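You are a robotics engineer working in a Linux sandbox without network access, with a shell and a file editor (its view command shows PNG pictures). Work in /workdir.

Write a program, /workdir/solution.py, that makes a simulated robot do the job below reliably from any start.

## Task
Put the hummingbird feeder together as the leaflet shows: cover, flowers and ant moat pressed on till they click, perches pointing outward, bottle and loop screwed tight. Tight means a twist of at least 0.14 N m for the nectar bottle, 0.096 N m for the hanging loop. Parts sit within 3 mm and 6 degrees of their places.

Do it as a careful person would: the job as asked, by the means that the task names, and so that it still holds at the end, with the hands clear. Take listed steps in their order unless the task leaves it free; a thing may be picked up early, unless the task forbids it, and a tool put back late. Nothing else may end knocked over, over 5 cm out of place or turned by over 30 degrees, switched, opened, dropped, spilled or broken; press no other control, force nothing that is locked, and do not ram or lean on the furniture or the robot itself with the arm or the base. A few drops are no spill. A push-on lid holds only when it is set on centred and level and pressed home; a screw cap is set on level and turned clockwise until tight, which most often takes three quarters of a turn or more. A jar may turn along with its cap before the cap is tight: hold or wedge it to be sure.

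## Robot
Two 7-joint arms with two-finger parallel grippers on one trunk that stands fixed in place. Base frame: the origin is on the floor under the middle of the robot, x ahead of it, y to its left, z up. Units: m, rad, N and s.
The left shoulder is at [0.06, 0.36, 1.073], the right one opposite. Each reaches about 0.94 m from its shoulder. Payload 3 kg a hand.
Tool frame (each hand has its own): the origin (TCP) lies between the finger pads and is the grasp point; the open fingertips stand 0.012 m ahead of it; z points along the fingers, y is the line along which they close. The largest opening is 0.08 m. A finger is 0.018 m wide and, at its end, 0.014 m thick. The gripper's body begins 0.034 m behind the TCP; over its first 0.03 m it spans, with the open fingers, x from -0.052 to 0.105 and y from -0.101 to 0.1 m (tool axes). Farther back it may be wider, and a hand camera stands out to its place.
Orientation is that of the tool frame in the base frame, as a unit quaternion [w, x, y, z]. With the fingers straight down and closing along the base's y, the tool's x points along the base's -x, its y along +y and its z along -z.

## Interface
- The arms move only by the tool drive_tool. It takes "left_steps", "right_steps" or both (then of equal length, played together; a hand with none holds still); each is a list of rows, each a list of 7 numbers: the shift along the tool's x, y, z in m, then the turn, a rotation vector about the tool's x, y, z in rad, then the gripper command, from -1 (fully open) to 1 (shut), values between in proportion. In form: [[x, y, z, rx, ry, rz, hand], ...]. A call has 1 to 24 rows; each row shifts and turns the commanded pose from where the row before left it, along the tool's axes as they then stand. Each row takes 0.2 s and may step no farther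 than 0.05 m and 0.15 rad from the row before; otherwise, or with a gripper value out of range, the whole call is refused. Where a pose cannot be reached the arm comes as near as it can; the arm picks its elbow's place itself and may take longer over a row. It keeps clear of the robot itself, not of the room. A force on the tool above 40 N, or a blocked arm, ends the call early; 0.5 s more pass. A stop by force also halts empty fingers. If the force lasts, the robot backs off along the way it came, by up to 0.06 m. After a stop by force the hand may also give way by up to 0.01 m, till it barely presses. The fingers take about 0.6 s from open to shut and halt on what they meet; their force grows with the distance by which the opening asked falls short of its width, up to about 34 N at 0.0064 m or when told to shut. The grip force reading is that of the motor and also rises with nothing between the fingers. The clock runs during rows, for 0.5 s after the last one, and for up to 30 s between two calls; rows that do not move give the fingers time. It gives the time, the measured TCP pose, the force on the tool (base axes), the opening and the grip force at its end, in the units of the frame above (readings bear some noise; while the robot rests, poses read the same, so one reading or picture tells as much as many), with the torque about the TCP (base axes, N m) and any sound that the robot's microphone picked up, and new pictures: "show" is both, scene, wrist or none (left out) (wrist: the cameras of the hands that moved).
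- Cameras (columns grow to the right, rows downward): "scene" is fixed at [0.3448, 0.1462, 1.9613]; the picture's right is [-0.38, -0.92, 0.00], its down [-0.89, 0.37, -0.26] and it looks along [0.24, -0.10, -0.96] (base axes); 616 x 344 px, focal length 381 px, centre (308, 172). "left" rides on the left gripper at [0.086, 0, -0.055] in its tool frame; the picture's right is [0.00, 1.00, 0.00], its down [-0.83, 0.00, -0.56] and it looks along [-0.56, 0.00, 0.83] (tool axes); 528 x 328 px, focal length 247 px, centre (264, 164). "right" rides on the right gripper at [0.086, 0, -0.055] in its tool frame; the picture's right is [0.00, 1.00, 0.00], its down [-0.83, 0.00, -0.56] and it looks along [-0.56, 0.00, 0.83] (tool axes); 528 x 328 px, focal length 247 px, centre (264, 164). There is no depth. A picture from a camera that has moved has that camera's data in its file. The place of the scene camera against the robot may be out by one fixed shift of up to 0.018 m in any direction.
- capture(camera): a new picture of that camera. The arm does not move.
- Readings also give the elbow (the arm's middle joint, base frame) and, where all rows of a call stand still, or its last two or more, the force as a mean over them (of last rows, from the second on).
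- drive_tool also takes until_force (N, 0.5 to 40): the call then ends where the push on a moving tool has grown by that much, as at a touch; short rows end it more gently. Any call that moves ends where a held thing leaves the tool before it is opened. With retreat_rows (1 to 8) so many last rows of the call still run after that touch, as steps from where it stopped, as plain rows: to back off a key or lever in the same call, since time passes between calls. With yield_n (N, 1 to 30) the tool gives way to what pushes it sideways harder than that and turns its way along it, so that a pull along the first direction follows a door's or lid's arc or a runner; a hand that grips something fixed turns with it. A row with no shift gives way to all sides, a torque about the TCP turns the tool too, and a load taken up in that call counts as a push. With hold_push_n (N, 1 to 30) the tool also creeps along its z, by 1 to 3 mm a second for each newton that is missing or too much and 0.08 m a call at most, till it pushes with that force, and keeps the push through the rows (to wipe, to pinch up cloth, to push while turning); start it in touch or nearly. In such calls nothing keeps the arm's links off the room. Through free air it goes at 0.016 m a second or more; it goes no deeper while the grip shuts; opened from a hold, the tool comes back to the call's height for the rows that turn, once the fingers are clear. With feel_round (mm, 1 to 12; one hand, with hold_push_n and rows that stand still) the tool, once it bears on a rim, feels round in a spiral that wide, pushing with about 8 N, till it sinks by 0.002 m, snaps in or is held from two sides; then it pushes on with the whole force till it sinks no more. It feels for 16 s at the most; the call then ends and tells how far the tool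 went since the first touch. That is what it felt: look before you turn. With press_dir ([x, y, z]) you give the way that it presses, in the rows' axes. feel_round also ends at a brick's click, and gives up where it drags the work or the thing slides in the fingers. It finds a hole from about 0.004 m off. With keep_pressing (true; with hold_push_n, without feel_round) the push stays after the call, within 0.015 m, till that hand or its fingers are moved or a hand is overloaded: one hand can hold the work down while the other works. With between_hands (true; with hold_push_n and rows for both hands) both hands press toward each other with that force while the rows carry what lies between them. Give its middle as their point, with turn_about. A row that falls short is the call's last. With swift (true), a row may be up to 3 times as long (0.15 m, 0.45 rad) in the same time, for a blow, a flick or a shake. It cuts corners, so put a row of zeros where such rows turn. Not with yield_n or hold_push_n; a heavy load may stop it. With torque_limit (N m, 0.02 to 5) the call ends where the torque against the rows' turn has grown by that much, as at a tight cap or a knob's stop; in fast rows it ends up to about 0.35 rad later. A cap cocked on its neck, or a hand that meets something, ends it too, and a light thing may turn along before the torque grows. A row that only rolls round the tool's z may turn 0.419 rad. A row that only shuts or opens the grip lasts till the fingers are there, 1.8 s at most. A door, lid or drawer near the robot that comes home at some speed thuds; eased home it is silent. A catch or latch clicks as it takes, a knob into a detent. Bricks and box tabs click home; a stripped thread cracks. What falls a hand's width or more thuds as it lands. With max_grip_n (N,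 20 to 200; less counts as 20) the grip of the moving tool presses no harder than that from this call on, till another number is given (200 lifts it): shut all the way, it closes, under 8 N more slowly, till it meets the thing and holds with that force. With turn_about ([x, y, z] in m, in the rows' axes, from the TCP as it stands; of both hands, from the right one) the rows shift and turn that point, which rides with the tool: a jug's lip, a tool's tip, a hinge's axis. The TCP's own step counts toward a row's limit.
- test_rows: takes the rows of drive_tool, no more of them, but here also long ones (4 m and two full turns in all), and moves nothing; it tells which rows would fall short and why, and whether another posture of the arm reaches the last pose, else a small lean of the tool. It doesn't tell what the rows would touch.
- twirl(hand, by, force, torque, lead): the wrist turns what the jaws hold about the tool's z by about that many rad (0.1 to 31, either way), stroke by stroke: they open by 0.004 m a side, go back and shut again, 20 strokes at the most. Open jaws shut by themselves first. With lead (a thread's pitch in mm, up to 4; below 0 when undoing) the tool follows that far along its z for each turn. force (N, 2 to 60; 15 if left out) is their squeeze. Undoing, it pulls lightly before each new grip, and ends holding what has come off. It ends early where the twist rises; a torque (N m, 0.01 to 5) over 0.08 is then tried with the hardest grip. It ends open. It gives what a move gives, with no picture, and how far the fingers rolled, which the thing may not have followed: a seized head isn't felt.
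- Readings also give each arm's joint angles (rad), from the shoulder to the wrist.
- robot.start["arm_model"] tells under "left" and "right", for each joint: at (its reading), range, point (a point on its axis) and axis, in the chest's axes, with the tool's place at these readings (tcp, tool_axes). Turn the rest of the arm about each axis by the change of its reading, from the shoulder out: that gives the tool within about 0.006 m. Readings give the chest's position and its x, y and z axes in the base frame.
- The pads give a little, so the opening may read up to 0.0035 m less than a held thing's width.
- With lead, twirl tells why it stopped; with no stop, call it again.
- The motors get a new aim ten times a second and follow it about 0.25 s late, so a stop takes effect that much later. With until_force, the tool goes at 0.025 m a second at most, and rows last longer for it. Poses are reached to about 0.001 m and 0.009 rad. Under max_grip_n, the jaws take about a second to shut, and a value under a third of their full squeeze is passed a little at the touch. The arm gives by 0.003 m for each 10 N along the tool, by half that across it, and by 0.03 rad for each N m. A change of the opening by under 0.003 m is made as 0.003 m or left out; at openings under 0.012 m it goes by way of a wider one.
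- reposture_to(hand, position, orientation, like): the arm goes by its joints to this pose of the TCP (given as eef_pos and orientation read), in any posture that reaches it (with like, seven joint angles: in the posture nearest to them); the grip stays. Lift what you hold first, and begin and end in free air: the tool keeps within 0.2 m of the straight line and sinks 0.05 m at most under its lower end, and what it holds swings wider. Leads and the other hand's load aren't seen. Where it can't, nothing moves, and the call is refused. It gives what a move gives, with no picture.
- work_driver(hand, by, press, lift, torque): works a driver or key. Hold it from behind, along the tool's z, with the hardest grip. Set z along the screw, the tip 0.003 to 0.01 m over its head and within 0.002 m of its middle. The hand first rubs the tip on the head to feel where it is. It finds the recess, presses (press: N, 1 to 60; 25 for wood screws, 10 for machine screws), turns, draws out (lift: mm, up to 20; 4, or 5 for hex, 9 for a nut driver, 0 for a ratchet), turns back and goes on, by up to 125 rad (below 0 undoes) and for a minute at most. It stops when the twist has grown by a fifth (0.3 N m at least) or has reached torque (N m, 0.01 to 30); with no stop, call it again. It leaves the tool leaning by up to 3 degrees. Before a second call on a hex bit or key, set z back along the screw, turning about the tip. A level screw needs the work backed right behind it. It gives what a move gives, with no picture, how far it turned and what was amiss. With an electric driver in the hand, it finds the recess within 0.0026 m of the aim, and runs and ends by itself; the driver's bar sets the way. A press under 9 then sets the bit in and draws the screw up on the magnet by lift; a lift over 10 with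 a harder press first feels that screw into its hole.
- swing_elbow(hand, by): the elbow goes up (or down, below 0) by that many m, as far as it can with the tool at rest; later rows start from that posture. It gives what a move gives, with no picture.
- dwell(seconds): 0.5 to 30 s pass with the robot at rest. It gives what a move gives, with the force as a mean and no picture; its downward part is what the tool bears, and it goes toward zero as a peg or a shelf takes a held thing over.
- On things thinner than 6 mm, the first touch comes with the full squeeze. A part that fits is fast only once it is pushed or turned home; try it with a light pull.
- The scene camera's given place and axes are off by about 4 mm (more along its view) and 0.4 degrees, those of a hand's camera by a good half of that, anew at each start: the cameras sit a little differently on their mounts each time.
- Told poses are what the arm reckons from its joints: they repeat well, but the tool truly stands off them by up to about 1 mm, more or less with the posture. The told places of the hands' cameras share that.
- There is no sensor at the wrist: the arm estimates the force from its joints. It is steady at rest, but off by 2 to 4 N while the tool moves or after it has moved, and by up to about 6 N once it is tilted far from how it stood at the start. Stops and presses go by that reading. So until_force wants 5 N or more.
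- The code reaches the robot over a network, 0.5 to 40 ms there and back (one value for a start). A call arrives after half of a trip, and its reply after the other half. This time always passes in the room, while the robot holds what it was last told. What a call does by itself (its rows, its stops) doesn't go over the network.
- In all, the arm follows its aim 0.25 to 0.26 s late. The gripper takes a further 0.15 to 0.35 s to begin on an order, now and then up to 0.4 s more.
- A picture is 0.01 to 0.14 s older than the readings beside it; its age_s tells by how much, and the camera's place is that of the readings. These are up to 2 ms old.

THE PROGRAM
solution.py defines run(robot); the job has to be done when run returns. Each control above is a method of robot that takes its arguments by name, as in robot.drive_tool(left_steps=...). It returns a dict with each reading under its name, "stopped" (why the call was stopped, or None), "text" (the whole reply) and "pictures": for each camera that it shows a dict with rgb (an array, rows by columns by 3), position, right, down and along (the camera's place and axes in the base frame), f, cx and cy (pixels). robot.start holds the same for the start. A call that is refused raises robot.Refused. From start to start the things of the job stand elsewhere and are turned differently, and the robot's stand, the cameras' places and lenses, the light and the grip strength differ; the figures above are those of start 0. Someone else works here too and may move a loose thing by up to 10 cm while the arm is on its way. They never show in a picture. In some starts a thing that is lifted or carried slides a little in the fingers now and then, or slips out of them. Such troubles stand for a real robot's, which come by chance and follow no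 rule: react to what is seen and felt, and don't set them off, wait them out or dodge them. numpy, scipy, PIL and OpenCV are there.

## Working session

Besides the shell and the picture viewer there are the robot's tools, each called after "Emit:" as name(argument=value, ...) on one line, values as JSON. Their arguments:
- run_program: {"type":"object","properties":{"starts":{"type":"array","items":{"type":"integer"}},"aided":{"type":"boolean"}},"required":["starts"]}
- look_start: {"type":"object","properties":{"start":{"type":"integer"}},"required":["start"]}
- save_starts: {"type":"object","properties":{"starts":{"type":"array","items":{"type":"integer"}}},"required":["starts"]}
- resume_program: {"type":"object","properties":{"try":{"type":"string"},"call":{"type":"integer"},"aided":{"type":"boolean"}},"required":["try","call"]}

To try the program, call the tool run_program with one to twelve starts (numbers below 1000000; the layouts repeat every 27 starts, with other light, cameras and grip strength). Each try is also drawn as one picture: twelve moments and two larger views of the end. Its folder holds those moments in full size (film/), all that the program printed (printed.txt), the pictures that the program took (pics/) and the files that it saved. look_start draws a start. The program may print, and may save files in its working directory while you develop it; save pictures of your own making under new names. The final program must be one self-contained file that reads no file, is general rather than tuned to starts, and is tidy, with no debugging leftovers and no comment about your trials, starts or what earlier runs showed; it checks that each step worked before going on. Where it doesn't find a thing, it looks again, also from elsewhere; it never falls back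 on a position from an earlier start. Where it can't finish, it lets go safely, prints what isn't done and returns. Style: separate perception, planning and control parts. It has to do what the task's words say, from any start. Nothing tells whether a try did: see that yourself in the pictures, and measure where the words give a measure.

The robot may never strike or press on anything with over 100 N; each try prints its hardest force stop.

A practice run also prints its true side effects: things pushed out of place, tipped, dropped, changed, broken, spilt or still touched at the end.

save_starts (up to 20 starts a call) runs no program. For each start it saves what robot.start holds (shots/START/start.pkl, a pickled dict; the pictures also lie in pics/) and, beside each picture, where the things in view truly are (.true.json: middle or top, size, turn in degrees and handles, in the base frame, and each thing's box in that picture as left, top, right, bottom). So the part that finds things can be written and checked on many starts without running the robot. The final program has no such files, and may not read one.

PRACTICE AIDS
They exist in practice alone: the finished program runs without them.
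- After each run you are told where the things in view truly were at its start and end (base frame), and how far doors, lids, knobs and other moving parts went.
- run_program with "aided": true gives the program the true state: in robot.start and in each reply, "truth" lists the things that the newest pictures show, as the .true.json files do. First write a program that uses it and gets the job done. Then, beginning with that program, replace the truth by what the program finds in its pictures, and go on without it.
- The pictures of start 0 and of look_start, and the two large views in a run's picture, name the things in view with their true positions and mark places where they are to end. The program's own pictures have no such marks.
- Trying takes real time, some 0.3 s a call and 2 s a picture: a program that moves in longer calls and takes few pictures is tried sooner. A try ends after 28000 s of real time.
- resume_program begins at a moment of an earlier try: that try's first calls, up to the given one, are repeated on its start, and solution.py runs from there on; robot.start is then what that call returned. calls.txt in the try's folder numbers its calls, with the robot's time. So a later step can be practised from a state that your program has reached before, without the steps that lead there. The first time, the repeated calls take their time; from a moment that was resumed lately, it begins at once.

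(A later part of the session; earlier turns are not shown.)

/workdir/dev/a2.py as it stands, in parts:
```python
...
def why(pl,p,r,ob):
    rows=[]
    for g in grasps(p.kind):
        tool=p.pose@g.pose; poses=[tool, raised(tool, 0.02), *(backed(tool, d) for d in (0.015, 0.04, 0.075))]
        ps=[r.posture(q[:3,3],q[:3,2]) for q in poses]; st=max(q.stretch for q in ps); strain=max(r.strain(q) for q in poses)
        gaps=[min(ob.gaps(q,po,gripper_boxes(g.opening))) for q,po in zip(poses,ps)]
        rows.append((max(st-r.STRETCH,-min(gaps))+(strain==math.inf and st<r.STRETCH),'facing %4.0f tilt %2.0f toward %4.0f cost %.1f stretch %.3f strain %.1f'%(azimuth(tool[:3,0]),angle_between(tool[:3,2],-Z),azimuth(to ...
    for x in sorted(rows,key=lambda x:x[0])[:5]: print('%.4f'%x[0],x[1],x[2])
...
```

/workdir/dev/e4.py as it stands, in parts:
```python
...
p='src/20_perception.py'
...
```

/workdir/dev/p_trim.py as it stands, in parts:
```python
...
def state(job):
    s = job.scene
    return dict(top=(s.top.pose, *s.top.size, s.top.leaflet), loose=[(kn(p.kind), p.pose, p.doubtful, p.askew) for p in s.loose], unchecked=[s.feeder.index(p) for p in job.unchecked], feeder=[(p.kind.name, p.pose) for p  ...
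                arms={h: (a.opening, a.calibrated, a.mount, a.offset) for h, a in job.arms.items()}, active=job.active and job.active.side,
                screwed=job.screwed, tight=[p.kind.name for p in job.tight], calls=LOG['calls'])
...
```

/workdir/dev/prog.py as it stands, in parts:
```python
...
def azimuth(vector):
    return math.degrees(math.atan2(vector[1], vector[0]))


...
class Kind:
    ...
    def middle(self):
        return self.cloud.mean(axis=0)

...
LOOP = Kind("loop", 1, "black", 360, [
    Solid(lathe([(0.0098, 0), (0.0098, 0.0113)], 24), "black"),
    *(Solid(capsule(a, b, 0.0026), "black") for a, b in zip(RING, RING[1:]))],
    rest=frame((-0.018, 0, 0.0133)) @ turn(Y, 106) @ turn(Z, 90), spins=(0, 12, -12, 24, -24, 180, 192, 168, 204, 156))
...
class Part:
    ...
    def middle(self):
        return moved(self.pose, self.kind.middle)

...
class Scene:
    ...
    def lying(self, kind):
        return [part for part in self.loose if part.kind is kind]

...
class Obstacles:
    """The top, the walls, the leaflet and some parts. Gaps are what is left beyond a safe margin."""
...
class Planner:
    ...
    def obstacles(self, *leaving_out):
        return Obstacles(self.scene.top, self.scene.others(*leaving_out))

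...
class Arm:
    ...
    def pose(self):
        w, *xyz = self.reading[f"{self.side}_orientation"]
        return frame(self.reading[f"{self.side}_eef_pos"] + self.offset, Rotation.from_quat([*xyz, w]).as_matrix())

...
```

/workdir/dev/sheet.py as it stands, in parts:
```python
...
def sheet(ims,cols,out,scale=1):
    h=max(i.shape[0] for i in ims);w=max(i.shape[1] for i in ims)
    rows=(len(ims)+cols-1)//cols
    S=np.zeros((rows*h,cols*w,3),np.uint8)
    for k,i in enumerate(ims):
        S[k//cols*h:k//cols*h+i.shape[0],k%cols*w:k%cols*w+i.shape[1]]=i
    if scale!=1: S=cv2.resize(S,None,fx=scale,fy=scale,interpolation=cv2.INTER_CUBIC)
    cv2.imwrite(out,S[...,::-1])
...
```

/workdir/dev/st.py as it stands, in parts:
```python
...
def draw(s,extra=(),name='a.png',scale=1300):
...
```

```bash
cd /workdir/dev; cat src/50_job.py
```

```text
Load = namedtuple("Load", "arm part grasp origin")      # the origin is the tool's pose at the pick


class Job:
    # Places of a hand from its shoulder: ahead, inward, up.
    STATIONS = ((0.42, -0.04, 0.10), (0.60, -0.04, 0.14), (0.60, 0.21, 0.14), (0.42, 0.21, 0.10))
    MORE_STATIONS = ((0.33, 0.08, 0.16), (0.50, -0.12, 0.18), (0.66, 0.08, 0.15), (0.52, 0.36, 0.16))
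    PARKING = (0.36, -0.05, 0.09)
    MOST_SETBACKS = 8       # while one part is put in its place
    MOST_STEPS = 200
    MOST_SKEW = 3           # that is left to a perch

    def __init__(self, robot):
        self.arms = {side: Arm(robot, side) for side in ("left", "right")}
        self.scene = self.planner = self.load = None
        self.active = None      # the arm that is out of its parking place
        self.witness = None     # the arm that has just measured the feeder
        self.screwed = 0.0      # how far the part that was last put on has been screwed
        self.tight = []
        self.unchecked = []     # the perches that the work may have jolted
        self.setbacks = Counter()       # by the number of parts that were in place

    # ------------------------------------------------------------ the order of work

    def assemble(self):
        for _ in range(self.MOST_STEPS):
            try:
                if not self.advance():
                    return
            except Trouble as trouble:
                self.recover(trouble)
        raise Trouble("the work makes no headway")

    def undone(self):
        """The kinds of parts that are not yet all in place and tight."""
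        return [kind for kind in KINDS if not self.scene or len(self.scene.fitted(kind)) < kind.count
                or kind in TOP_GRIPS and self.scene.fitted(kind)[0] not in self.tight]

    def advance(self):
        """Does the next step of the leaflet; tells whether there was one."""
        if self.scene is None:
            self.survey()
        if self.scene.site is None:
            self.scene.site = self.planner.choose_site()
        doubtful, undone = [part for part in self.scene.loose if part.doubtful], self.undone()
        if doubtful:
            self.inspect(doubtful[0])
        elif self.unchecked:
            self.trim(self.unchecked.pop())
        elif undone and self.scene.lying(undone[0]):
            self.carry_out(self.planner.next_move(undone[0]))
        elif undone:
            self.tighten(self.scene.fitted(undone[0])[0])
        else:
            self.park()
            return False
        return True

    def recover(self, trouble):
        """Empties the hand and takes stock again."""
        stage = len(self.scene.feeder) if self.scene else 0
        while self.setbacks[stage] < self.MOST_SETBACKS:
            self.setbacks[stage] += 1
            print(f"Setback: {trouble}. Looking again.")
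            try:
                self.let_go()
                self.survey()
                return
            except Trouble as further:
                trouble = further
        raise trouble

    def let_go(self):
        """Puts back what is held, opens the hand and draws it away."""
        arm = self.active
        if arm is None:
            return
        arm.play([arm.STILL] * 5)       # emptied fingers take a moment to shut
        if self.load and arm.holds(self.load.grasp.width):
            arm.play(arm.steps([raised(arm.pose, 0.03)]))
            self.travel(arm, raised(self.load.origin, Planner.HOVER))
            arm.feel(self.load.origin, 7, 0.003)
        self.load = None
        arm.set_opening(min(arm.width + 0.012, FULL_OPENING) if arm.opening == 0 else arm.opening)
        if self.scene and arm.pose[2, 3] < self.scene.top.height + 0.24:
            arm.play(arm.steps([backed(arm.pose, 0.05)]))
        self.park()

    # ------------------------------------------------------------ getting about

    def travel(self, arm, goal, opening=None):
        if self.active is not arm:
            self.park()
        self.active = arm
        arm.opening = opening or arm.opening
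        if not self.load:
            arm.lift_elbow()
        if self.scene is None:
            arm.follow(arm.reach.between(arm.pose, goal))
            return
        boxes, carried = gripper_boxes(opening or arm.width), [self.load.part] if self.load else []
        if self.load:
            points = moved(inverse(self.load.grasp.pose), self.load.part.kind.points)
            boxes = np.r_[boxes, [np.c_[points.min(axis=0), points.max(axis=0)]]]
        arm.follow(self.planner.obstacles(*carried).route(arm.reach, arm.pose, goal, boxes, bool(carried)) or [goal])

    def park(self):
        if self.active:
            self.travel(self.active, self.active.reach.station(*self.PARKING), FULL_OPENING)
            self.active.unwind()
        self.active = None

    # ------------------------------------------------------------ looking

    def survey(self):
        """Finds everything from above, and from more places if something is missing."""
        views, self.witness = [], None
        for stations in (self.STATIONS, self.MORE_STATIONS):
            for arm in self.arms.values():
                for station in stations:
                    self.travel(arm, arm.reach.station(*station), FULL_OPENING)
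                    views.append(arm.look())
            try:
                if self.scene is None or self.scene.site is None:
                    self.scene = Scene(find_top(views))
                    self.planner = Planner(self.scene, [arm.reach for arm in self.arms.values()])
            except Trouble:
                if stations is self.MORE_STATIONS:
                    raise
                continue
            self.scene.take_stock(views)
            if not self.scene.missing():
                return
        if self.scene.site is None:
            raise Trouble(f"not in sight: {', '.join(kind.name for kind in self.scene.missing())}")
        self.scene.find_strays(views)

    def look_from(self, arm, poses):
        views = []
        for pose in poses:
            self.travel(arm, pose, FULL_OPENING)
            views.append(arm.look(self.scene.top))
        return views

    def inspect(self, part):
        """Looks at a part from several sides, with the arm that is nearer unless the other sees much more of it."""
        arm, poses = max(((arm, self.planner.viewpoints(arm.reach, part)) for arm in self.arms.values()),
                         key=lambda choice: len(choice[1]) + 2 * choice[0].calibrated
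                         - 5 * apart(choice[0].reach.shoulder, part.middle))
        self.scene.inspect(self.look_from(arm, poses[::2] if len(poses) > 6 else poses), part)

    def calibrate(self, arm):
        """Measures how the camera sits on the hand, and the height of the top, from views all about a big part."""
        scene = self.scene
        targets = scene.fitted(COVER) or scene.fitted(BASE) or scene.lying(COVER) + scene.lying(BASE)
        target, poses = max(((part, self.planner.viewpoints(arm.reach, part) * (not part.askew)) for part in targets),
                            key=lambda choice: len(choice[1]))
        if len(poses) < 5:
            return False
        views = self.look_from(arm, poses)
        with contextlib.suppress(Trouble):      # a camera that is far off its told place fits only all views together
            (scene.measure if target in scene.loose else scene.measure_feeder)(views[0], target)
        fit = fit_outlines(views, [target], scene.others(target), target.pose, (0.01, 0.01, 0.005, 0, 0, 0),
                           (8, 5, 3, 2, 2), (0.002,) * 3 + (0.005,) * 3)
        if fit.support < 0.5:
            raise Trouble(f"the {target.kind.name} is not where it was")
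        arm.mount, arm.calibrated = arm.mount @ fit.mount, True
        arm.offset = arm.offset - fit.motion[2, 3] * Z
        return True

    def look_at_feeder(self, arm):
        cover = self.scene.fitted(COVER)[0]
        for view in self.look_from(arm, self.planner.viewpoints(arm.reach, cover)[:1]):
            self.scene.measure_feeder(view, cover)
        self.witness = arm

    def check_load(self, view):
        """Measures how the held part sits between the fingers."""
        arm, part, grasp, _ = self.load
        part.pose = arm.pose @ inverse(grasp.pose)
        part.pose = measure_held(view, part, arm.pose, self.scene.others(part))
        self.load = self.load._replace(grasp=grasp._replace(pose=inverse(part.pose) @ arm.pose))

    # ------------------------------------------------------------ moving a part

    def carry_out(self, move):
        arm, part = self.arms[move.reach.side], move.part
        if not arm.calibrated and self.calibrate(arm):
            return
        if move.seated and part.kind is BOTTLE and self.witness is not arm:     # once held, it hides the feeder
            self.look_at_feeder(arm)
            return
        expected, part.doubtful = part.pose, True       # till the move has come to a good end
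        self.travel(arm, backed(expected @ move.grasp.pose, Planner.STANDOFF), move.grasp.opening)
        try:
            self.scene.measure(arm.look(self.scene.top), part)
        except Trouble:
            arm.reach.shunned.append(expected @ move.grasp.pose)
            raise
        if not (within(expected, part.pose, 0.015, 20) and self.planner.allows(move)):
            part.doubtful = False
            return
        if move.grasp.opening == SHUT:
            self.drag(arm, part, move.grasp, (move.goal - expected)[:3, 3])
            return
        self.pick(arm, part, move.grasp)
        self.travel(arm, raised(move.goal @ move.grasp.pose, Planner.HOVER))
        if move.seated and part.kind is not BASE:
            self.seat(move.goal)
        else:
            self.lay(move.goal)
        if move.seated:
            self.scene.count_in(part)
            self.screwed = 0.0
            if part.kind is FLOWER and not self.scene.lying(FLOWER):
                self.unchecked = self.scene.fitted(PERCH)
        self.release()
        if move.seated:
            self.scene.confirm(arm.look(self.scene.top), part)
        elif part.askew:        # how it has toppled remains to be seen
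            part.pose = part.kind.laid(part.pose, self.scene.top.height)
        else:
            part.pose = part.kind.laid(part.pose, self.scene.top.height)
            self.scene.measure(arm.look(self.scene.top), part)
            part.doubtful = False

    @staticmethod
    def approach(arm, tool, part):
        """Brings the open fingers along the tool's axis round a part."""
        arm.follow([backed(tool, 0.06), backed(tool, 0.035)], exact=True)
        if arm.feel(tool, 8, 0.004) > 0.003 and arm.feel(tool, 8) > 0.003:
            arm.reach.shunned.append(tool)
            raise Trouble(f"something is in the way at the {part.kind.name}")

    @staticmethod
    def drag(arm, part, grasp, shift):
        """Slides a part over the ground under the shut fingertips."""
        tool = part.pose @ grasp.pose
        arm.follow([backed(tool, 0.04), backed(tool, 0.02), raised(tool, 0.008)], exact=True)
        if arm.press(tool[2, 3], 6) > 0.003:
            arm.press(tool[2, 3], 6)
        arm.slide(shift)
        part.pose = shifted(part.pose, shift)
        arm.follow([raised(arm.pose, 0.02), backed(raised(arm.pose, 0.02), 0.04)])

    def pick(self, arm, part, grasp):
        tool = part.pose @ grasp.pose
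        self.approach(arm, tool, part)
        if not arm.grip(grasp.width):
            arm.reach.shunned.append(tool)
            raise Trouble(f"the fingers missed the {part.kind.name}")
        miss = inverse(tool) @ arm.pose     # of this, the pads take out what lies across them
        held = grasp.pose @ frame(miss[:3, 3] * (X + Z), rotation(rotation_vector(miss[:3, :3]) * Y))
        self.load = Load(arm, part, grasp._replace(pose=held), arm.pose)
        arm.follow([raised(arm.pose, 0.02)])

    def lay(self, goal):
        arm, part, grasp, _ = self.load
        tool = goal @ grasp.pose
        arm.follow([raised(tool, 0.03)], exact=True)
        if arm.feel(tool, 6, 0.003) > 0.004 and arm.feel(tool, 7) > 0.014:
            raise Trouble(f"something is in the way of the {part.kind.name}")
        part.pose = goal

    def seat(self, goal):
        """Puts the held part onto the one that takes it, and presses it home if it is one that clicks."""
        arm, part = self.load.arm, self.load.part
        joint = JOINTS[part.kind]
        onto = self.scene.fitted(joint.onto)[0]
        seat = inverse(onto.pose) @ goal
        for _ in range(3):
            view = arm.look(self.scene.top)
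            self.check_load(view)
            self.scene.measure_feeder(view, onto, [part])
            goal = onto.pose @ seat
            tool = goal @ self.load.grasp.pose
            if not self.planner.leaves_room(part, arm.reach, tool, self.load.grasp.opening):
                raise Trouble(f"the {part.kind.name} cannot be seated as it is held")
            arm.follow([raised(tool, joint.lead + 0.008)], exact=True)
            if self.insert(arm, tool[2, 3], joint):
                part.pose = goal
                return
            arm.follow([raised(arm.pose, 0.012), raised(tool, Planner.HOVER)])
        raise Trouble(f"the {part.kind.name} does not go on")

    @staticmethod
    def insert(arm, height, joint):
        """Lowers the tool to the height at which the part is home; tells whether the part went on."""
        arm.clicked, rest = False, height + joint.rest
        if all(arm.press(rest, force) > joint.entry - joint.rest for force in (6, 9)):
            arm.search()
            if arm.pose[2, 3] > height + joint.entry and not arm.clicked:
                return False
        if not joint.clicks:
            if arm.press(rest, 9) > 0.0015:
                arm.press(rest, 16)
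            return True
        for force in (14, 21, 28, 34):
            if not arm.clicked:
                arm.press(height, force)
        return arm.clicked

    def release(self):
        arm, _, grasp, _ = self.load
        self.load = None
        arm.set_opening(grasp.opening)
        arm.follow([backed(arm.pose, 0.05)])

    def trim(self, perch):
        """Looks whether a perch still points straight out, and turns it back between the open fingers if not."""
        scene = self.scene
        reach, grasp = self.planner.nudging(perch)
        for _ in range(4 if reach else 0):
            arm = self.arms[reach.side]
            self.travel(arm, backed(turned(perch.pose, -scene.skew(perch)) @ grasp.pose, Planner.STANDOFF), grasp.opening)
            scene.confirm(arm.look(scene.top), perch)
            if abs(scene.skew(perch)) < self.MOST_SKEW:
                return
            perch.pose = turned(perch.pose, -scene.skew(perch))
            self.approach(arm, perch.pose @ grasp.pose, perch)
            arm.close(grasp.width, grasp.width + 0.0006)
            arm.set_opening(grasp.opening)
            arm.follow([backed(arm.pose, Planner.STANDOFF)])

    # ------------------------------------------------------------ screwing

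    def tighten(self, part):
        """Screws a part on from above. It is tight when the whole feeder, pressed onto the top, turns along."""
        scene, kind, joint = self.scene, part.kind, JOINTS[part.kind]
        onto, top_grip, full = scene.fitted(joint.onto)[0], TOP_GRIPS[kind], 360 * joint.turns
        while self.screwed < full + 720:
            reach, tool = self.planner.screwing(part, self.active and self.active.reach)
            arm = self.arms[reach.side]
            self.travel(arm, raised(tool, 0.035), top_grip.opening)
            scene.measure_feeder(arm.look(scene.top), scene.feeder[0])
            tool = shifted(tool, (part.position - tool[:3, 3]) * (1, 1, 0))
            arm.follow([raised(tool, 0.03)], exact=True)
            if arm.feel(tool, 8, 0.004) > 0.003 and arm.feel(tool, 8) > 0.003:
                raise Trouble(f"something is in the way at the {kind.name}")
            if not arm.grip(top_grip.width):
                raise Trouble(f"the fingers missed the {kind.name}")
            try:
                run_up = 15 * int(np.clip((full - 45 - self.screwed) // 15, 0, 12))
                for angle in [run_up] * (run_up > 0) + [15] * (12 - run_up // 15):
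                    arm.screw(angle, joint.press)
                    slip = -scene.measure_feeder(arm.look(scene.top), scene.feeder[0])
                    self.screwed += angle - slip
                    height = seats(kind)[0][2, 3] - joint.depth * min(self.screwed / full, 1)
                    part.pose = turned(part.pose, slip - angle)
                    part.pose[2, 3] = onto.position[2] + height
                    if angle == 15 and slip > 6 and arm.bearing > 0.7 * joint.press:
                        self.tight.append(part)
                        self.unchecked = scene.fitted(PERCH) if kind is LOOP else []
                        return
            finally:
                arm.unhand(top_grip.opening, joint.press)
                arm.follow([raised(frame(tool[:3, 3], arm.pose[:3, :3]), 0.035)])
        raise Trouble(f"the {kind.name} does not come tight")


def run(robot):
    job = Job(robot)
    try:
        job.assemble()
    except Trouble as trouble:
        undone = ", ".join(kind.name for kind in job.undone())
        print(f"Giving up: {trouble}. Not done: {undone or 'clearing the hands'}.")
        try:
            job.let_go()
        except Trouble as further:
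            print(f"The hands are not clear: {further}.")
    else:
        print("The feeder is put together.")
```

```bash
cd /workdir; ls; ls tries 2>/dev/null | tail -20; cd dev; cat verdict.py; cat lg.py; cat st.py; cat ld.py; cat a2.py; cat i4.py
```

```text
dev
pics
runs
shots
solution.py
start0
"""usage: verdict.py RUN...  short account of tries from their logs"""
import sys,glob,re
for run in sys.argv[1:]:
    for d in sorted(glob.glob(f'/workdir/runs/{run}*')):
        try: L=open(d+'/log.txt').read().split('\n')
        except OSError: continue
        print(d.split('/')[-1],'moves',sum('MOVE' in l for l in L),'held',sum(' held ' in l for l in L),'swings',sum('swing_elbow' in l for l in L),'searches',sum('  search' in l for l in L))
        last=None; move=''
        for l in L:
            if 'MOVE' in l: move=' '.join(l.split()[2:5])
            if 'SETBACK' in l or 'DONE' in l or 'GAVE' in l or 'reposture' in l or 'inspect' in l or 'strays' in l or 'slid to' in l or ('trimmed' in l and abs(float(l.split()[-1]))>=3) or 'force' in l and 'text' in l and 'stopped' in l and 'grown' not in l and 'until' not in l:
                key=l.split(']',1)[1][:30]
                if key!=last: print('    ',re.sub(' +',' ',l)[:150],'<'+move+'>' if 'SETBACK' in l else '')
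                last=key
import sys,re
run,a,b=sys.argv[1],int(sys.argv[2]),int(sys.argv[3])
for l in open(f'/workdir/runs/{run}/log.txt'):
    n=int(l[1:l.index(']')])
    if a<=n<=b and 'advance' not in l: print(re.sub(r' +',' ',l.rstrip())[:170])
from ld import *
def state(run,n):
    d=pickle.load(open(f'/workdir/runs/{run}/s{n:04d}.pkl','rb')); s=Scene(Top(*d['top']))
    s.loose,s.feeder,s.site=[mk(x) for x in d['loose']],[mk(x) for x in d['feeder']],d['site']
    num=int(run.split('start')[1]); st=pickle.load(open(f'/workdir/shots/{num%27}/start.pkl','rb'))
    return s,Planner(s,[Reach(st,h) for h in ('left','right')])
def draw(s,extra=(),name='a.png',scale=1300):
    top=s.top; W,H=int((top.size[1]+0.2)*scale),int((top.size[0]+0.2)*scale); im=np.full((H,W,3),255,np.uint8)
    px=lambda p:np.c_[(top.size[1]+0.1-top.local(p)[:,1])*scale,(top.size[0]+0.1-top.local(p)[:,0])*scale].astype(np.int32)
    cv2.polylines(im,[px(moved(top.pose,np.array([[0,0,0],[top.size[0],0,0],[*top.size,0],[0,top.size[1],0]])))],True,(0,0,0))
    cv2.polylines(im,[px(top.leaflet)],True,(120,120,120))
    col={'red':(220,0,0),'black':(0,0,0),'yellow':(220,180,0),'green':(0,150,0),'clear':(100,160,255),'metal':(90,90,90)}
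    for p in s.feeder+s.loose+list(extra):
        for so in p.solids(): cv2.polylines(im,[cv2.convexHull(px(so.points))],True,col[so.colour])
    if s.site is not None: cv2.circle(im,tuple(px(s.site[None])[0].tolist()),int(0.112*scale),(200,200,200))
    cv2.imwrite('/workdir/dev/'+name,im[...,::-1]); return im
import sys,glob,pickle,time; sys.path.insert(0,'/workdir/dev')
from prog import *
from sheet import sheet
K={k.name+'#'*i:k for k in KINDS for i in range(6)}
def mk(o):
    p=Part(K[o[0]],o[1])
    if len(o)>2: p.doubtful,p.askew=o[2:4]
    return p
def load(f):
    objs,truth=pickle.load(open(f,'rb')); out=[]; scene=None
    for o in objs:
        if isinstance(o,tuple) and o[0]=='scene':
            scene=Scene(Top(*o[1])); scene.loose=[mk(x) for x in o[2]]; scene.feeder=[mk(x) for x in o[3]]; scene.site=o[4]; o=scene
        elif isinstance(o,tuple) and o[0]=='view':
            v=View(cv2.imdecode(o[7],1),o[2],o[3]+0.5,o[4],o[5]); v.white=o[6]; o=v
        elif isinstance(o,tuple) and o[0]=='part':
            o=next(p for p in scene.loose+scene.feeder if p.kind is K[o[1]] and np.allclose(p.pose,o[2]))
        out.append(o)
    return out,truth
def overlay(v,parts,scale=2):
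    im=cv2.resize(v.rgb,None,fx=scale,fy=scale,interpolation=cv2.INTER_CUBIC); im=(255*(im/255.)**0.75).astype(np.uint8)
    for p in parts:
        solids=p.solids()
        for col in {s.colour for s in solids if s.sharp}:
            try: _,px,_=outline(v,[s for s in solids if s.colour==col])
            except Exception: continue
            for q in (px*scale+(scale-1)/2).round().astype(int)[::2]:
                if 0<=q[0]<im.shape[1] and 0<=q[1]<im.shape[0]: im[q[1],q[0]]=(0,255,255)
    return im
if __name__=='__main__':
    run=sys.argv[1]; ims=[]; scale=2 if len(sys.argv)<5 else 1
    for n in sys.argv[2:]:
        for f in sorted(glob.glob(f'/workdir/runs/{run}/d{int(n):04d}_*.pkl'))[-1:]:
            o,t=load(f); ims+=[overlay(v,o[0].feeder+o[0].loose,scale) for v in o if isinstance(v,View)]
    sheet(ims,1 if scale==2 and len(ims)<3 else 2,'/workdir/dev/a.png',1 if len(ims)<7 else 0.5 if scale==2 else 1)
from st import *
def why(pl,p,r,ob):
    rows=[]
    for g in grasps(p.kind):
        tool=p.pose@g.pose; poses=[tool, raised(tool, 0.02), *(backed(tool, d) for d in (0.015, 0.04, 0.075))]
        ps=[r.posture(q[:3,3],q[:3,2]) for q in poses]; st=max(q.stretch for q in ps); strain=max(r.strain(q) for q in poses)
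        gaps=[min(ob.gaps(q,po,gripper_boxes(g.opening))) for q,po in zip(poses,ps)]
        rows.append((max(st-r.STRETCH,-min(gaps))+(strain==math.inf and st<r.STRETCH),'facing %4.0f tilt %2.0f toward %4.0f cost %.1f stretch %.3f strain %.1f'%(azimuth(tool[:3,0]),angle_between(tool[:3,2],-Z),azimuth(tool[:3,2]),g.cost,st,strain),(np.array(gaps)*1e3).round(1)))
    for x in sorted(rows,key=lambda x:x[0])[:5]: print('%.4f'%x[0],x[1],x[2])
if __name__=='__main__':
    s,pl=state('035_start10',374); p=s.lying(PERCH)[0]; print(p.position,azimuth(p.pose[:3,0]),s.top.leaflet)
    why(pl,p,pl.reaches[1],Obstacles(s.top,[])); print(); why(pl,p,pl.reaches[1],pl.obstacles(p))
    o,t=load('/workdir/runs/035_start10/d0017_stock.pkl'); print([(x['name'],x['centre'],x['size'],x['yaw']) for x in t if 'perch' in x['name'] or 'leaf' in x['name']])
    import json
    for f in glob.glob('/workdir/shots/10/pics/*scene*true.json'): print([(x['name'],x.get('centre'),x['size'],x['yaw']) for x in json.load(open(f)) if 'perch' in x['name'] or 'leaf' in x['name']])
    from b1 import crops
    a,t=crops('035_start10',17,(0.85,-0.07,0.93),0.16,400); sheet(a[-6:],3,'/workdir/dev/a.png',1)
from st import *
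def planner(s,num):
    st=pickle.load(open(f'/workdir/shots/{num%27}/start.pkl','rb')); return Planner(s,[Reach(st,h) for h in ('left','right')])
def desc(m):
    if m.cost==math.inf: return 'none'
    t=m.part.pose@m.grasp.pose; g=m.goal@m.grasp.pose
    return '%s %s %s cost %.1f w %.4f pick tilt %.0f at %s rel tilt %.0f goal lean %.0f ->%.0f at %s'%(m.reach.side,m.part.kind.name,'seat' if m.seated else 'lay',m.cost,m.grasp.width,angle_between(t[:3,2],-Z),(inverse(m.part.pose)@t)[:3,3].round(4),angle_between(g[:3,2],-Z),m.part.kind.lean(m.goal[2,:3]),m.part.kind.lean(m.part.kind.toppled(m.goal[2:3,:3]))[0],m.goal[:3,3].round(3))
if __name__=='__main__':
  for run,n in (('035_start2',102),('035_start5',182)):
    o,t=load(f'/workdir/runs/{run}/d{n:04d}_stock.pkl'); s=o[0]; views=o[1:]; s.take_stock(views); s.find_strays(views); p=s.loose[-1]
    pl=planner(s,int(run.split('start')[1])); print('viewpoints',[len(pl.viewpoints(r,p)) for r in pl.reaches])
    s.inspect(sorted([v for v in views if v.sees(p.middle,s.top)],key=lambda v:np.linalg.norm(v.eye-p.middle))[:4],p)
    t0=time.time(); print(len(pinches(p)),'pinches %.1f'%(time.time()-t0))
    try: print(desc(pl.next_move(PERCH)),'%.1f'%(time.time()-t0))
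    except Trouble as e: print(e)
  for run,n,kind in (('035_start10',374,PERCH),('035_start14',729,LOOP)):
    s,pl=state(run,n); t0=time.time()
    try: print(run,desc(pl.next_move(kind)),'%.1f'%(time.time()-t0))
    except Trouble as e: print(run,e,'%.1f'%(time.time()-t0))
```

```bash
cd /workdir/dev; python verdict.py 041 2>&1 | cut -c1-190
```

```text
041_start10 moves 23 held 15 swings 4 searches 2
     [177] SETBACK a part has slipped out of the left hand <left perch lay>
     [208] inspect perch 4 askew False fitted False [0.724 0.197 0.892] lean 0 err [-0.5 -0.7 1.3] yaw -0.7 tilt 0/0 0.95/528 0.95/528 0.95/528 
     [257] slid to [ 0.8354 -0.1483 0.9063] [0.7, 4.8, 7.3] 
     [271] inspect perch 6 askew False fitted False [ 0.834 -0.122 0.892] lean 0 err [-0.3 0.3 1.3] yaw -0.3 tilt 0/0 0.96/624 0.74/624 0.96/624 
     [672] DONE setbacks 1 t1713 
041_start14 moves 22 held 14 swings 9 searches 2
     [243] SETBACK the feeder is not where it was <right cover seat>
     [386] SETBACK the bottle is not where it was <right bottle lay>
     [420] inspect bottle 6 askew False fitted False [ 0.803 -0.235 0.912] lean 0 err [-0.2 -1.2 -0.3] yaw -90.2 tilt 90/90 0.38/1982 0.28/1992 0.21/1985 
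     [691] DONE setbacks 2 t1743 
041_start17 moves 31 held 16 swings 24 searches 2
     [45] SETBACK a part has slipped out of the right hand <right base seat>
     [74] inspect base 4 askew False fitted False [ 0.724 -0.385 0.895] lean 0 err [ 0. 0.3 -1.1] yaw -0.2 tilt 0/0 0.56/1352 0.55/1350 0.55/1347 
     [307] text ['stopped in row 5 (right hand): the force on the tool passed its limit at 52 N (the readings are from after the stop); the commanded pose  
     [309] SETBACK the flower has shifted between the fingers <right flower seat>
     [346] inspect flower 5 askew False fitted False [0.797 0.05 0.893] lean 0 err [ 1.7 -0.9 -0.8] yaw 0.5 tilt 0/0 0.93/333 0.31/329 0.36/330 
     [398] SETBACK a part has slipped out of the right hand <right flower seat>
     [428] inspect flower 4 askew False fitted False [ 0.714 -0.189 0.893] lean 0 err [ 1.5 0.6 -0.8] yaw -0.3 tilt 0/0 0.38/281 0.51/286 0.45/276 
     [641] slid to [ 0.8857 -0.1873 0.9089] [2.0, 2.4, 5.6] 
     [657] inspect loop 5 askew False fitted False [ 0.94 -0.185 0.893] lean 0 err [ 1.2 0.8 -1.1] yaw -3.4 tilt 106/102 0.83/625 0.37/575 0.82/624 
     [667] slid to [ 0.8874 -0.193 0.9091] [2.9, 1.9, 7.8] 
     [682] inspect loop 5 askew False fitted False [ 0.935 -0.186 0.893] lean 0 err [ 0.2 0.7 -1.1] yaw 1.5 tilt 106/102 0.74/704 0.36/536 0.75/712 
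     [692] slid to [ 0.8835 -0.1909 0.904 ] [4.1, 2.0, 8.4] 
     [706] inspect loop 5 askew True fitted False [ 0.927 -0.19 0.898] lean 22 err [-5.7 9.2 2.4] yaw 93.8 tilt 128/102 0.18/543 0.23/530 0.20/633 
     [714] slid to [ 0.871 -0.2113 0.9028] [6.7, 2.2, 8.1] 
     [727] inspect loop 5 askew False fitted False [ 0.868 -0.205 0.893] lean 0 err [-72.2 -6.4 -1.1] yaw 101.6 tilt 106/106 0.20/560 0.17/578 0.15/701 
     [730] SETBACK the loop is not where it was <right loop lay>
     [756] inspect loop 2 askew False fitted False [ 0.946 -0.193 0.893] lean 0 err [ 0.9 0.4 -1.1] yaw -4.3 tilt 106/106 0.80/252 0.59/207 0.80/251 
     [756] SETBACK no arm can get the loop to its place <right loop lay>
     [903] GAVE UP no arm can get the loop to its place 
041_start19 moves 27 held 19 swings 19 searches 5
     [103] SETBACK a part has slipped out of the right hand <right perch seat>
     [134] inspect perch 4 askew True fitted False [0.559 0.153 0.893] lean 152 err [ 0.5 -0.7 -0.8] yaw 0.2 tilt 152/151 0.37/523 0.56/514 0.27/415 
     [146] SETBACK the fingers missed the perch <left perch lay>
     [176] inspect perch 4 askew True fitted False [0.558 0.153 0.893] lean 152 err [ 0. -1.2 -0.9] yaw -0.4 tilt 152/151 0.31/421 0.33/421 0.29/458 
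     [236] inspect perch 4 askew False fitted False [0.532 0.167 0.89 ] lean 0 err [-0.1 -0.8 -0.7] yaw -0.6 tilt 0/0 0.95/519 0.26/506 0.19/489 
     [270] SETBACK the fingers missed the perch <left perch lay>
     [302] inspect perch 4 askew False fitted False [0.61 0.26 0.89] lean 0 err [-0.8 -0.7 -0.7] yaw -0.9 tilt 0/0 0.21/464 0.22/454 0.50/516 
     [421] SETBACK a part has slipped out of the right hand <right flower seat>
     [450] inspect flower 4 askew True fitted False [0.656 0.034 0.896] lean 72 err [ 1.2 -0.3 0.1] yaw -9.7 tilt 72/73 0.25/280 0.93/275 0.93/275 
     [508] inspect flower 4 askew False fitted False [0.582 0.037 0.893] lean 0 err [ 0.8 -0.3 -0.8] yaw -0.4 tilt 0/0 0.35/283 0.39/279 0.35/280 
     [714] SETBACK a part has slipped out of the right hand <right loop lay>
     [743] inspect loop 4 askew False fitted False [ 0.769 -0.276 0.893] lean 0 err [-0.4 -1.4 -1.1] yaw -3.1 tilt 106/102 0.71/675 0.73/676 0.86/692 
     [890] DONE setbacks 5 t2160 
041_start20 moves 22 held 13 swings 6 searches 2
     [126] SETBACK the base is not where it was <right base seat>
     [160] inspect base 5 askew False fitted False [ 0.868 -0.29 0.899] lean 0 err [-0.4 1.2 2.9] yaw 0.1 tilt 0/0 0.50/1523 0.49/1525 0.51/1543 
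     [700] DONE setbacks 1 t1743 
041_start21 moves 20 held 14 swings 5 searches 1
     [103] SETBACK the feeder is not where it was <left perch seat>
     [138] inspect perch 4 askew False fitted False [0.641 0.187 0.89 ] lean 0 err [-0.1 -0.5 -0.7] yaw -0.6 tilt 0/0 0.93/527 0.18/519 0.95/526 
     [631] DONE setbacks 1 t1611 
041_start22 moves 21 held 12 swings 4 searches 0
     [626] DONE setbacks 0 t1600 
041_start24 moves 20 held 13 swings 6 searches 2
     [36] SETBACK the perch is not where it was <right perch lay>
     [66] inspect perch 4 askew False fitted False [ 0.671 -0.093 0.896] lean 0 err [-0.2 -0.4 5.3] yaw 0.0 tilt 0/0 0.95/523 0.19/457 0.21/497 
     [628] trimmed skew -3.0 
     [634] DONE setbacks 1 t1644 
041_start25 moves 23 held 12 swings 5 searches 0
     [277] SETBACK the fingers missed the flower <right flower seat>
     [307] inspect flower 4 askew False fitted False [ 0.789 -0.197 0.897] lean 0 err [ 0.2 -0.7 3.2] yaw -0.7 tilt 0/0 0.48/203 0.37/196 0.44/196 
     [413] trimmed skew -3.0 
     [593] SETBACK the right arm falls short of its goal <right loop seat>
     [713] trimmed skew -3.0 
     [730] DONE setbacks 2 t1759 
041_start26 moves 19 held 15 swings 6 searches 3
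     [269] SETBACK the flower is not seen in its place <left flower seat>
     [644] DONE setbacks 1 t1666 
041_start5 moves 25 held 22 swings 24 searches 6
     [173] SETBACK a part has slipped out of the left hand <left perch lay>
     [203] inspect perch 4 askew False fitted False [0.74 0.143 0.894] lean 0 err [ 0.9 -2.8 5.3] yaw 1.1 tilt 0/151 0.22/471 0.24/508 0.22/458 
     [213] inspect cover 4 askew False fitted False [ 0.734 -0.064 0.896] lean 0 err [ 0.5 -0. 4. ] yaw -29.3 tilt 0/0 0.97/1038 0.97/1037 0.97/1038 
     [236] SETBACK the perch is not seen in its place <right perch seat>
     [346] SETBACK a part has slipped out of the right hand <right flower seat>
     [376] inspect flower 4 askew True fitted False [0.684 0.137 0.898] lean 63 err [2.5 1.3 1.5] yaw 12.4 tilt 63/73 0.23/302 0.23/279 0.28/276 
     [386] SETBACK a part has slipped out of the left hand <left flower lay>
     [415] inspect flower 4 askew True fitted False [0.678 0.029 0.895] lean 179 0.47/281 0.89/289 0.90/288 
     [429] SETBACK a part has slipped out of the left hand <left flower lay>
     [458] inspect flower 4 askew True fitted False [0.685 0.019 0.894] lean 179 err [0.4 0.1 3.5] yaw -35.5 tilt 179/180 1.00/287 0.41/278 1.00/287 
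     [469] SETBACK the fingers missed the flower <right flower lay>
     [498] inspect flower 4 askew True fitted False [0.684 0.019 0.895] lean 178 0.93/289 0.41/283 0.38/284 
     [542] SETBACK a part has slipped out of the right hand <right flower lay>
     [572] inspect flower 4 askew False fitted False [ 0.682 -0.036 0.897] lean 0 err [2.1 0.6 3.2] yaw -0.6 tilt 0/0 0.41/287 0.40/280 0.40/280 
     [640] SETBACK the perch is not seen in its place <right flower seat>
     [813] SETBACK no arm can get the loop to its place <right moat seat>
     [984] GAVE UP no arm can get the loop to its place 
041_start7 moves 20 held 15 swings 4 searches 3
     [621] DONE setbacks 0 t1586 
```

```bash
cd /workdir/dev; cat tail.py; cat t6.py
```

```text
# ---- development logging
import pickle, time, base64, traceback
LOG = dict(calls=0, job=None, truth=[], n=0, t0=time.time())
RESUME = None
def P(*a):
    line = ' '.join(map(str, ('[%d]' % LOG['calls'], *a)))
    with open('log.txt', 'a') as f: f.write(line + '\n')
    if a[0].startswith(('DONE', 'GAVE', 'not clear')): print(line)
class Spy:
    def __init__(s, robot): s.r = robot; s.start = robot.start; s.Refused = robot.Refused
    def __getattr__(s, name):
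        def call(**k):
            r = getattr(s.r, name)(**k); LOG['calls'] += 1
            if name == 'capture':
                LOG['truth'] = r.get('truth', []); LOG['n'] += 1
            else:
                if name != 'drive_tool': P('   call', name, k.get('hand'), np.round(r[k['hand'] + '_joint angles'], 1))
                extra = [l[:170] for l in r['text'].split('\n') if not l.startswith(('clock', 'left_', 'right_', 'chest', 'left joints', 'right joints')) and 'changed by as much' not in l and not l.startswith('stops so far')]
                if extra and name == 'drive_tool': P('   text', extra)
                for h in ('left', 'right'):
                    if h + '_steps' in k and LOG['job']:
                        arm = LOG['job'].arms[h]; w, *xyz = r[h + '_orientation']; R = Rotation.from_quat([*xyz, w]).as_matrix()
                        e = arm.reach.posture(np.array(r[h + '_eef_pos']), R[:, 2]).elbow - r[h + '_elbow']
                        if np.linalg.norm(e) > 0.12: P('   elbow off', h, e.round(2))
            return r
        return call
def truth_error(part):
    T = [t for t in LOG['truth'] if part.kind.name in t['name']]
    if not T: return ''
    c = moved(part.pose, (part.kind.points.min(0) + part.kind.points.max(0)) / 2)
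    t = min(T, key=lambda t: np.linalg.norm(c - t['centre']))
    ref = part.pose[:3, 0] if part.pose[2, 2] > 0.8 else part.footing[:3, 0]
    yaw = t['yaw'] + {FLOWER: -90, BOTTLE: 180, LOOP: -90 if part.pose[2, 2] < 0.8 else 0}.get(part.kind, 0)
    return 'err %s yaw %.1f tilt %.0f/%d' % (((c - t['centre']) * 1e3).round(1), wrapped(azimuth(ref) - yaw, 90 if part.kind is COVER else part.kind.symmetry or 1), angle_between(part.pose[:3, 2], Z), t['tilt'])
_fit = fit_outlines
def fit_outlines(views, parts, others, pivot, *a, **k):
    f = _fit(views, parts, others, pivot, *a, **k); LOG.setdefault('fits', []).append('%.2f/%d' % (f.support, f.points)); return f
def fits(): return ' '.join(LOG.pop('fits', [])[-3:])
def dump(tag, *objects):
    out = []
    for o in objects:
        if isinstance(o, View): o = ('view', LOG['n'], o.focal, o.centre, o.camera, o.fingers, o.white, cv2.imencode('.png', o.rgb)[1])
        elif isinstance(o, Part): o = ('part', kn(o.kind), o.pose)
        elif isinstance(o, Scene): o = ('scene', (o.top.pose, *o.top.size, o.top.leaflet), [(kn(p.kind), p.pose, p.doubtful, p.askew) for p in o.loose], [(p.kind.name, p.pose) for p in o.feeder], o.site)
        out.append(o)
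    pickle.dump((out, LOG['truth']), open('d%04d_%s.pkl' % (LOG['calls'], tag), 'wb'))
def wrap(cls, name, before=None, after=None):
    f = getattr(cls, name); static = isinstance(cls.__dict__[name], staticmethod)
    def g(*a, **k):
        if before: before(*a, **k)
        try: r = f(*a, **k)
        except Trouble as e: P('  !', name, e, fits()); raise
        if after: after(r, *a, **k)
        return r
    setattr(cls, name, staticmethod(g) if static else g)
def kn(k): return k.name
def state(job):
    s = job.scene
    return dict(top=(s.top.pose, *s.top.size, s.top.leaflet), loose=[(kn(p.kind), p.pose, p.doubtful, p.askew) for p in s.loose], unchecked=[s.feeder.index(p) for p in job.unchecked], feeder=[(p.kind.name, p.pose) for p in s.feeder], site=s.site,
                arms={h: (a.opening, a.calibrated, a.mount, a.offset) for h, a in job.arms.items()}, active=job.active and job.active.side,
                screwed=job.screwed, tight=[p.kind.name for p in job.tight], calls=LOG['calls'])
wrap(Job, 'advance', lambda job: job.scene and pickle.dump(state(job), open('s%04d.pkl' % LOG['calls'], 'wb')))
wrap(Job, 'carry_out', lambda job, m: P('MOVE', m.reach.side, kn(m.part.kind), 'seat' if m.seated else 'lay', 'cost %.1f' % m.cost, m.part.middle[:2].round(3), '->', m.goal[:2, 3].round(3), 'pitch %.0f' % angle_between((m.part.pose @ m.grasp.pose)[:3, 2], -Z), 't%.0f' % (time.time() - LOG['t0'])))
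wrap(Job, 'calibrate', None, lambda r, job, arm: P(' calib', arm.side, arm.calibrated, (arm.mount[:3, 3] * 1e3).round(1), (rotation_vector(arm.mount[:3, :3]) * 1e3).round(1), 'top %.4f' % (job.scene.top.height - arm.offset[2]), fits()))
wrap(Scene, 'take_stock', lambda s, views: dump('stock', s, *views), lambda r, s, views: P(' stock', 'top %.3f' % s.top.height, ' '.join('%s%s' % (p.kind.name[:3], p.middle[:2].round(2)) for p in s.loose), fits()[:0]))
wrap(Scene, 'measure', lambda s, v, p: dump('measure', s, v, p), lambda r, s, v, p: P(' measure', kn(p.kind), truth_error(p), fits()))
wrap(Scene, 'measure_feeder', lambda s, v, g, held=(): dump('feeder', s, v, g, *held), lambda r, s, v, g, held=(): P(' feeder', g.kind.name, 'turn %.1f' % r, g.position.round(4), truth_error(g), fits()))
wrap(Scene, 'confirm', None, lambda r, s, v, p: P(' confirm', truth_error(p), 'rel %.1f' % wrapped(azimuth(p.pose[:3, 0]) - azimuth(s.feeder[0].pose[:3, 0]), 90), fits()))
wrap(Scene, 'inspect', lambda s, views, p: dump('inspect', s, p, *views), lambda r, s, views, p: P(' inspect', p.kind.name, len(views), 'askew', p.askew, 'fitted', p in s.feeder, p.middle.round(3), 'lean %.0f' % p.kind.lean(p.pose[2, :3]), truth_error(p), fits()))
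wrap(Scene, 'find_strays', None, lambda r, s, views: P(' strays', ' '.join('%s%s' % (p.kind.name[:3], p.middle.round(3)) for p in s.loose if p.doubtful)))
wrap(Job, 'trim', lambda job, p: P('TRIM', p.position.round(3), 'skew %.1f' % job.scene.skew(p)), lambda r, job, p: P(' trimmed', 'skew %.1f' % job.scene.skew(p)))
wrap(Job, 'recover', lambda job, t: P('SETBACK', t))
_undone = Job.undone
Job.undone = lambda job: [] if LOG.get('stop') and len(job.scene.feeder) >= LOG['stop'] else _undone(job)
wrap(Arm, 'slide', lambda arm, s: P('  slide from', arm.pose[:3, 3].round(4)), lambda r, arm, s: P('  slid to', arm.pose[:3, 3].round(4), arm.reading[arm.side + '_wrist_force']))
def _held0(job, view):
    arm, part, grasp, _ = job.load; LOG['g'] = grasp.pose; part.pose = arm.pose @ inverse(grasp.pose); dump('held', job.scene, view, part, arm.pose)
def _held1(r, job, view):
    c = inverse(job.load.grasp.pose) @ LOG['g']
    P(' held', (c[:3, 3] * 1e3).round(1), np.degrees(rotation_vector(c[:3, :3])).round(1), 'w', job.load.arm.width, truth_error(job.load.part), fits())
wrap(Job, 'check_load', _held0, _held1)
wrap(Arm, 'press', None, lambda r, arm, h, f: P('  press', f, '%.1f' % (r * 1e3), arm.clicked))
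wrap(Arm, 'search', None, lambda r, arm: P('  search', 'z %.4f' % arm.pose[2, 3], arm.clicked))
wrap(Arm, 'screw', None, lambda r, arm, a, p: P('  screw', a, 'z %.4f' % arm.pose[2, 3], 'F', arm.bearing))
def run(robot):
    job = LOG['job'] = Job(Spy(robot))
    if RESUME:
        d = pickle.loads(base64.b64decode(RESUME)); K = {k.name + '#' * i: k for k in KINDS for i in range(6)}; s = job.scene = Scene(Top(*d['top'])); LOG['calls'] = d['calls']
        s.loose, s.feeder, s.site = [Part(K[x[0]], x[1]) for x in d['loose']], [Part(K[n], p) for n, p in d['feeder']], d['site']
        for p, x in zip(s.loose, d['loose']): p.doubtful, p.askew = x[2:] or (False, False)
        job.unchecked = [s.feeder[k] for k in d.get('unchecked', [])]
        job.planner = Planner(s, [a.reach for a in job.arms.values()]); job.active = job.arms.get(d['active'])
        for h, a in job.arms.items(): a.opening, a.calibrated, a.mount, a.offset = d['arms'][h]
        LOG['stop'] = d.get('stop'); LOG['drop'] = d.get('drop'); job.screwed = d['screwed']; job.tight = [p for p in s.feeder if p.kind.name in d['tight']]
    try:
        job.assemble(); P('DONE setbacks', job.setbacks.total(), 't%.0f' % (time.time() - LOG['t0']))
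    except Trouble as trouble:
        P('GAVE UP', trouble)
        try: job.let_go()
        except Trouble as e: P('not clear', e)
import sys,time,pickle,json,glob; sys.path.insert(0,'/workdir/dev')
from t1 import *
import os; QUICK=os.environ.get('Q')
def layout(s):
    st=pickle.load(open(f'/workdir/shots/{s}/start.pkl','rb')); T={}
    for f in glob.glob(f'/workdir/shots/{s}/pics/*.true.json'):
        for t in json.load(open(f))['things']: T[(t['name'],tuple(t['centre']))]=t
    T=list(T.values()); L=[t['centre'] for t in T if 'leaflet' in t['name']]
    L=np.array(L[0] if L else {3:(0.87,0.06,0),5:(0.92,0.16,0),17:(0.92,0.06,0)}[s])*(1,1,0)+0.885*Z
    leaf=L+np.array([(-0.097,-0.214,0),(-0.097,0.214,0),(0.1,0.214,0.27),(0.1,-0.214,0.27)])
    sc=Scene(Top(frame(L+(-0.307,-0.683 if s not in(17,22) else -0.66,0)),0.42,0.905,leaf))
    for t in T:
        a=truth_foot(t)
        if a: sc.loose.append(Part(a[0],frame((*a[1][:2],0.885))@turn(Z,a[2])@a[0].rest))
    return st,sc
def simulate(s,sc,st,verbose=False):
    R=[Reach(st,h) for h in ('left','right')]; pl=Planner(sc,R); t0=time.time(); pl.works_out=(lambda site:True) if QUICK else pl.works_out; sc.site=pl.choose_site(); log=[]
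    at={r:r.station(0.36,-0.05,0.09) for r in R}; worst=0
    for kind in KINDS:
        while sc.lying(kind):
            t=time.time()
            try: m=pl.next_move(kind)
            except Trouble as e: log.append('FAIL '+str(e)); print(s,sc.site[:2].round(2),' '.join(log)); return False
            worst=max(worst,time.time()-t)
            log.append('%s%s%s%.1f'%(m.reach.side[0].upper(),m.part.kind.name[:3],'>' if m.seated else '=' if m.grasp.opening==SHUT else '~',m.cost))
            g=m.part.pose@m.grasp.pose; boxes=gripper_boxes(m.grasp.opening); pts=moved(inverse(m.grasp.pose),m.part.kind.points)
            try:
                pl.obstacles().route(m.reach,at[m.reach],backed(g,0.075),boxes)
                ob=pl.obstacles(m.part); path=ob.route(m.reach,raised(g,0.02),raised(m.goal@m.grasp.pose,0.055),np.r_[boxes,[np.c_[pts.min(0),pts.max(0)]]],True)
                if m.part.kind in (PERCH,FLOWER,LOOP) and any(apart(q[:3,3],c)<r for q in path for c,r in ob.holes): log.append('HOLE')
                if any(sc.top.inset(q[:3,3])<0 for q in path): log.append('OFF')
            except Trouble as e: log.append('NOROUTE')
            at[m.reach]=backed(m.goal@m.grasp.pose,0.05); m.part.pose=m.goal if m.seated else m.part.kind.laid(m.goal,sc.top.height)
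            if m.seated: sc.loose.remove(m.part); sc.feeder.append(m.part)
            if len(log)>35: print(s,'LOOPING',log); return False
    print(s,sc.site[:2].round(2),[r.side[0] for r in pl.serving(sc.site)],' '.join(log),'| %.0fs %.1f'%(time.time()-t0,worst),flush=True); return True
if __name__=='__main__':
    for s in map(int,sys.argv[1:]): st,sc=layout(s); simulate(s,sc,st)
```

```bash
cd /workdir/dev; ls ../runs/041_start5/ | grep '^s' | tail -8; ls ../runs/041_start17/ | grep '^s' | tail -12; cat > f1.py <<'E'
from a2 import *
from i4 import desc
ims=[]
for run,n in (('041_start5',813),('041_start17',629)):
    import glob
    fs=sorted(glob.glob(f'/workdir/runs/{run}/s0*.pkl')); n=max(int(f[-8:-4]) for f in fs if int(f[-8:-4])<=n)
    s,pl=state(run,n); p=s.lying(LOOP)[0]; print(run,n,p.middle.round(3),'axis az',azimuth(p.pose[:3,2]),'top',s.top.pose[:3,3].round(3),s.top.size,'site',s.site.round(3))
    print('leaflet',s.top.leaflet.round(3).tolist())
    why(pl,p,pl.reaches[1],pl.obstacles(p)); print('no obstacles'); why(pl,p,pl.reaches[1],Obstacles(s.top,[]))
    ims.append(draw(s,scale=700))
sheet(ims,1,'/workdir/dev/a.png',1)
E
OMP_NUM_THREADS=1 python f1.py
```

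```text
s0855.pkl
s0876.pkl
s0897.pkl
s0919.pkl
s0941.pkl
s0962.pkl
s0984.pkl
solution.py
s0716.pkl
s0727.pkl
s0752.pkl
s0756.pkl
s0778.pkl
s0799.pkl
s0819.pkl
s0840.pkl
s0861.pkl
s0883.pkl
s0903.pkl
solution.py
041_start5 813 [ 0.941 -0.261  0.897] axis az -170.0 top [ 0.614 -0.52   0.888] [0.417 0.897] site [ 0.768 -0.246  0.888]
leaflet [[0.822, -0.073, 0.888], [0.822, 0.355, 0.888], [0.977, 0.355, 1.158], [0.978, -0.073, 1.158]]
0.0204 facing   -4 tilt 54 toward   -4 cost 3.6 stretch 0.728 strain inf [-17.9 -15.5 -20.4 -13.8  -4. ]
0.0404 facing -142 tilt 27 toward   38 cost 2.8 stretch 0.737 strain inf [-40.4 -29.9 -31.2 -12.2   5.1]
0.0425 facing -142 tilt 20 toward   38 cost 2.6 stretch 0.754 strain inf [-37.6 -22.8 -25.8  -4.6  24.8]
0.0425 facing   38 tilt 20 toward   38 cost 2.6 stretch 0.754 strain inf [-37.6 -22.8 -25.8  -4.6  24.8]
0.0438 facing   38 tilt 30 toward   38 cost 2.9 stretch 0.730 strain inf [-43.8 -32.4 -32.6 -16.9  -2. ]
no obstacles
-0.0065 facing  -18 tilt 46 toward  -18 cost 3.4 stretch 0.702 strain 0.6 [ 6.5 26.5 16.9 30.  30. ]
-0.0065 facing   -4 tilt 38 toward   -4 cost 3.1 stretch 0.703 strain 0.7 [ 6.5 26.5 18.3 30.  30. ]
-0.0019 facing  -18 tilt 38 toward  -18 cost 3.1 stretch 0.710 strain 0.8 [ 6.5 26.5 18.3 30.  30. ]
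-0.0015 facing   38 tilt 54 toward   38 cost 3.6 stretch 0.704 strain 0.7 [ 1.5 21.5 10.3 25.  30. ]
-0.0013 facing   10 tilt 38 toward   10 cost 1.1 stretch 0.699 strain 1.0 [ 1.3 21.3 13.1 30.  30. ]
041_start17 608 [ 0.94  -0.184  0.893] axis az 70.0 top [ 0.614 -0.569  0.884] [0.42 0.9 ] site [ 0.741 -0.386  0.884]
leaflet [[0.822, -0.119, 0.884], [0.822, 0.309, 0.884], [0.978, 0.309, 1.154], [0.978, -0.119, 1.154]]
-0.0015 facing   42 tilt 54 toward   42 cost 3.6 stretch 0.702 strain 0.7 [1.5 9.1 3.8 3.8 3.8]
0.0147 facing   42 tilt 30 toward   42 cost 2.9 stretch 0.727 strain inf [-10.8  -6.  -10.7  -5.6  11.7]
0.0210 facing   42 tilt 38 toward   42 cost 3.1 stretch 0.713 strain inf [-17.  -16.9 -21.  -19.   -7.5]
0.0213 facing -138 tilt 27 toward   42 cost 2.8 stretch 0.733 strain inf [-5.  -6.  -5.   5.4 23.3]
0.0285 facing   56 tilt 30 toward   56 cost 2.9 stretch 0.740 strain inf [-10.3  -0.2  -9.7  -6.    9.1]
no obstacles
-0.0015 facing   42 tilt 54 toward   42 cost 3.6 stretch 0.702 strain 0.7 [ 1.5  9.1 10.3 25.  30. ]
0.0010 facing   56 tilt 54 toward   56 cost 3.6 stretch 0.713 strain inf [ 1.5 21.5 10.3 25.  30. ]
0.0021 facing   42 tilt 38 toward   42 cost 3.1 stretch 0.713 strain inf [-1.9 -2.1  3.6 24.7 30. ]
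0.0066 facing   56 tilt 46 toward   56 cost 3.4 stretch 0.719 strain inf [ 6.5 26.5 16.9 30.  30. ]
0.0147 facing   42 tilt 30 toward   42 cost 2.9 stretch 0.727 strain inf [-5.  -6.  -4.2 15.5 30. ]
```

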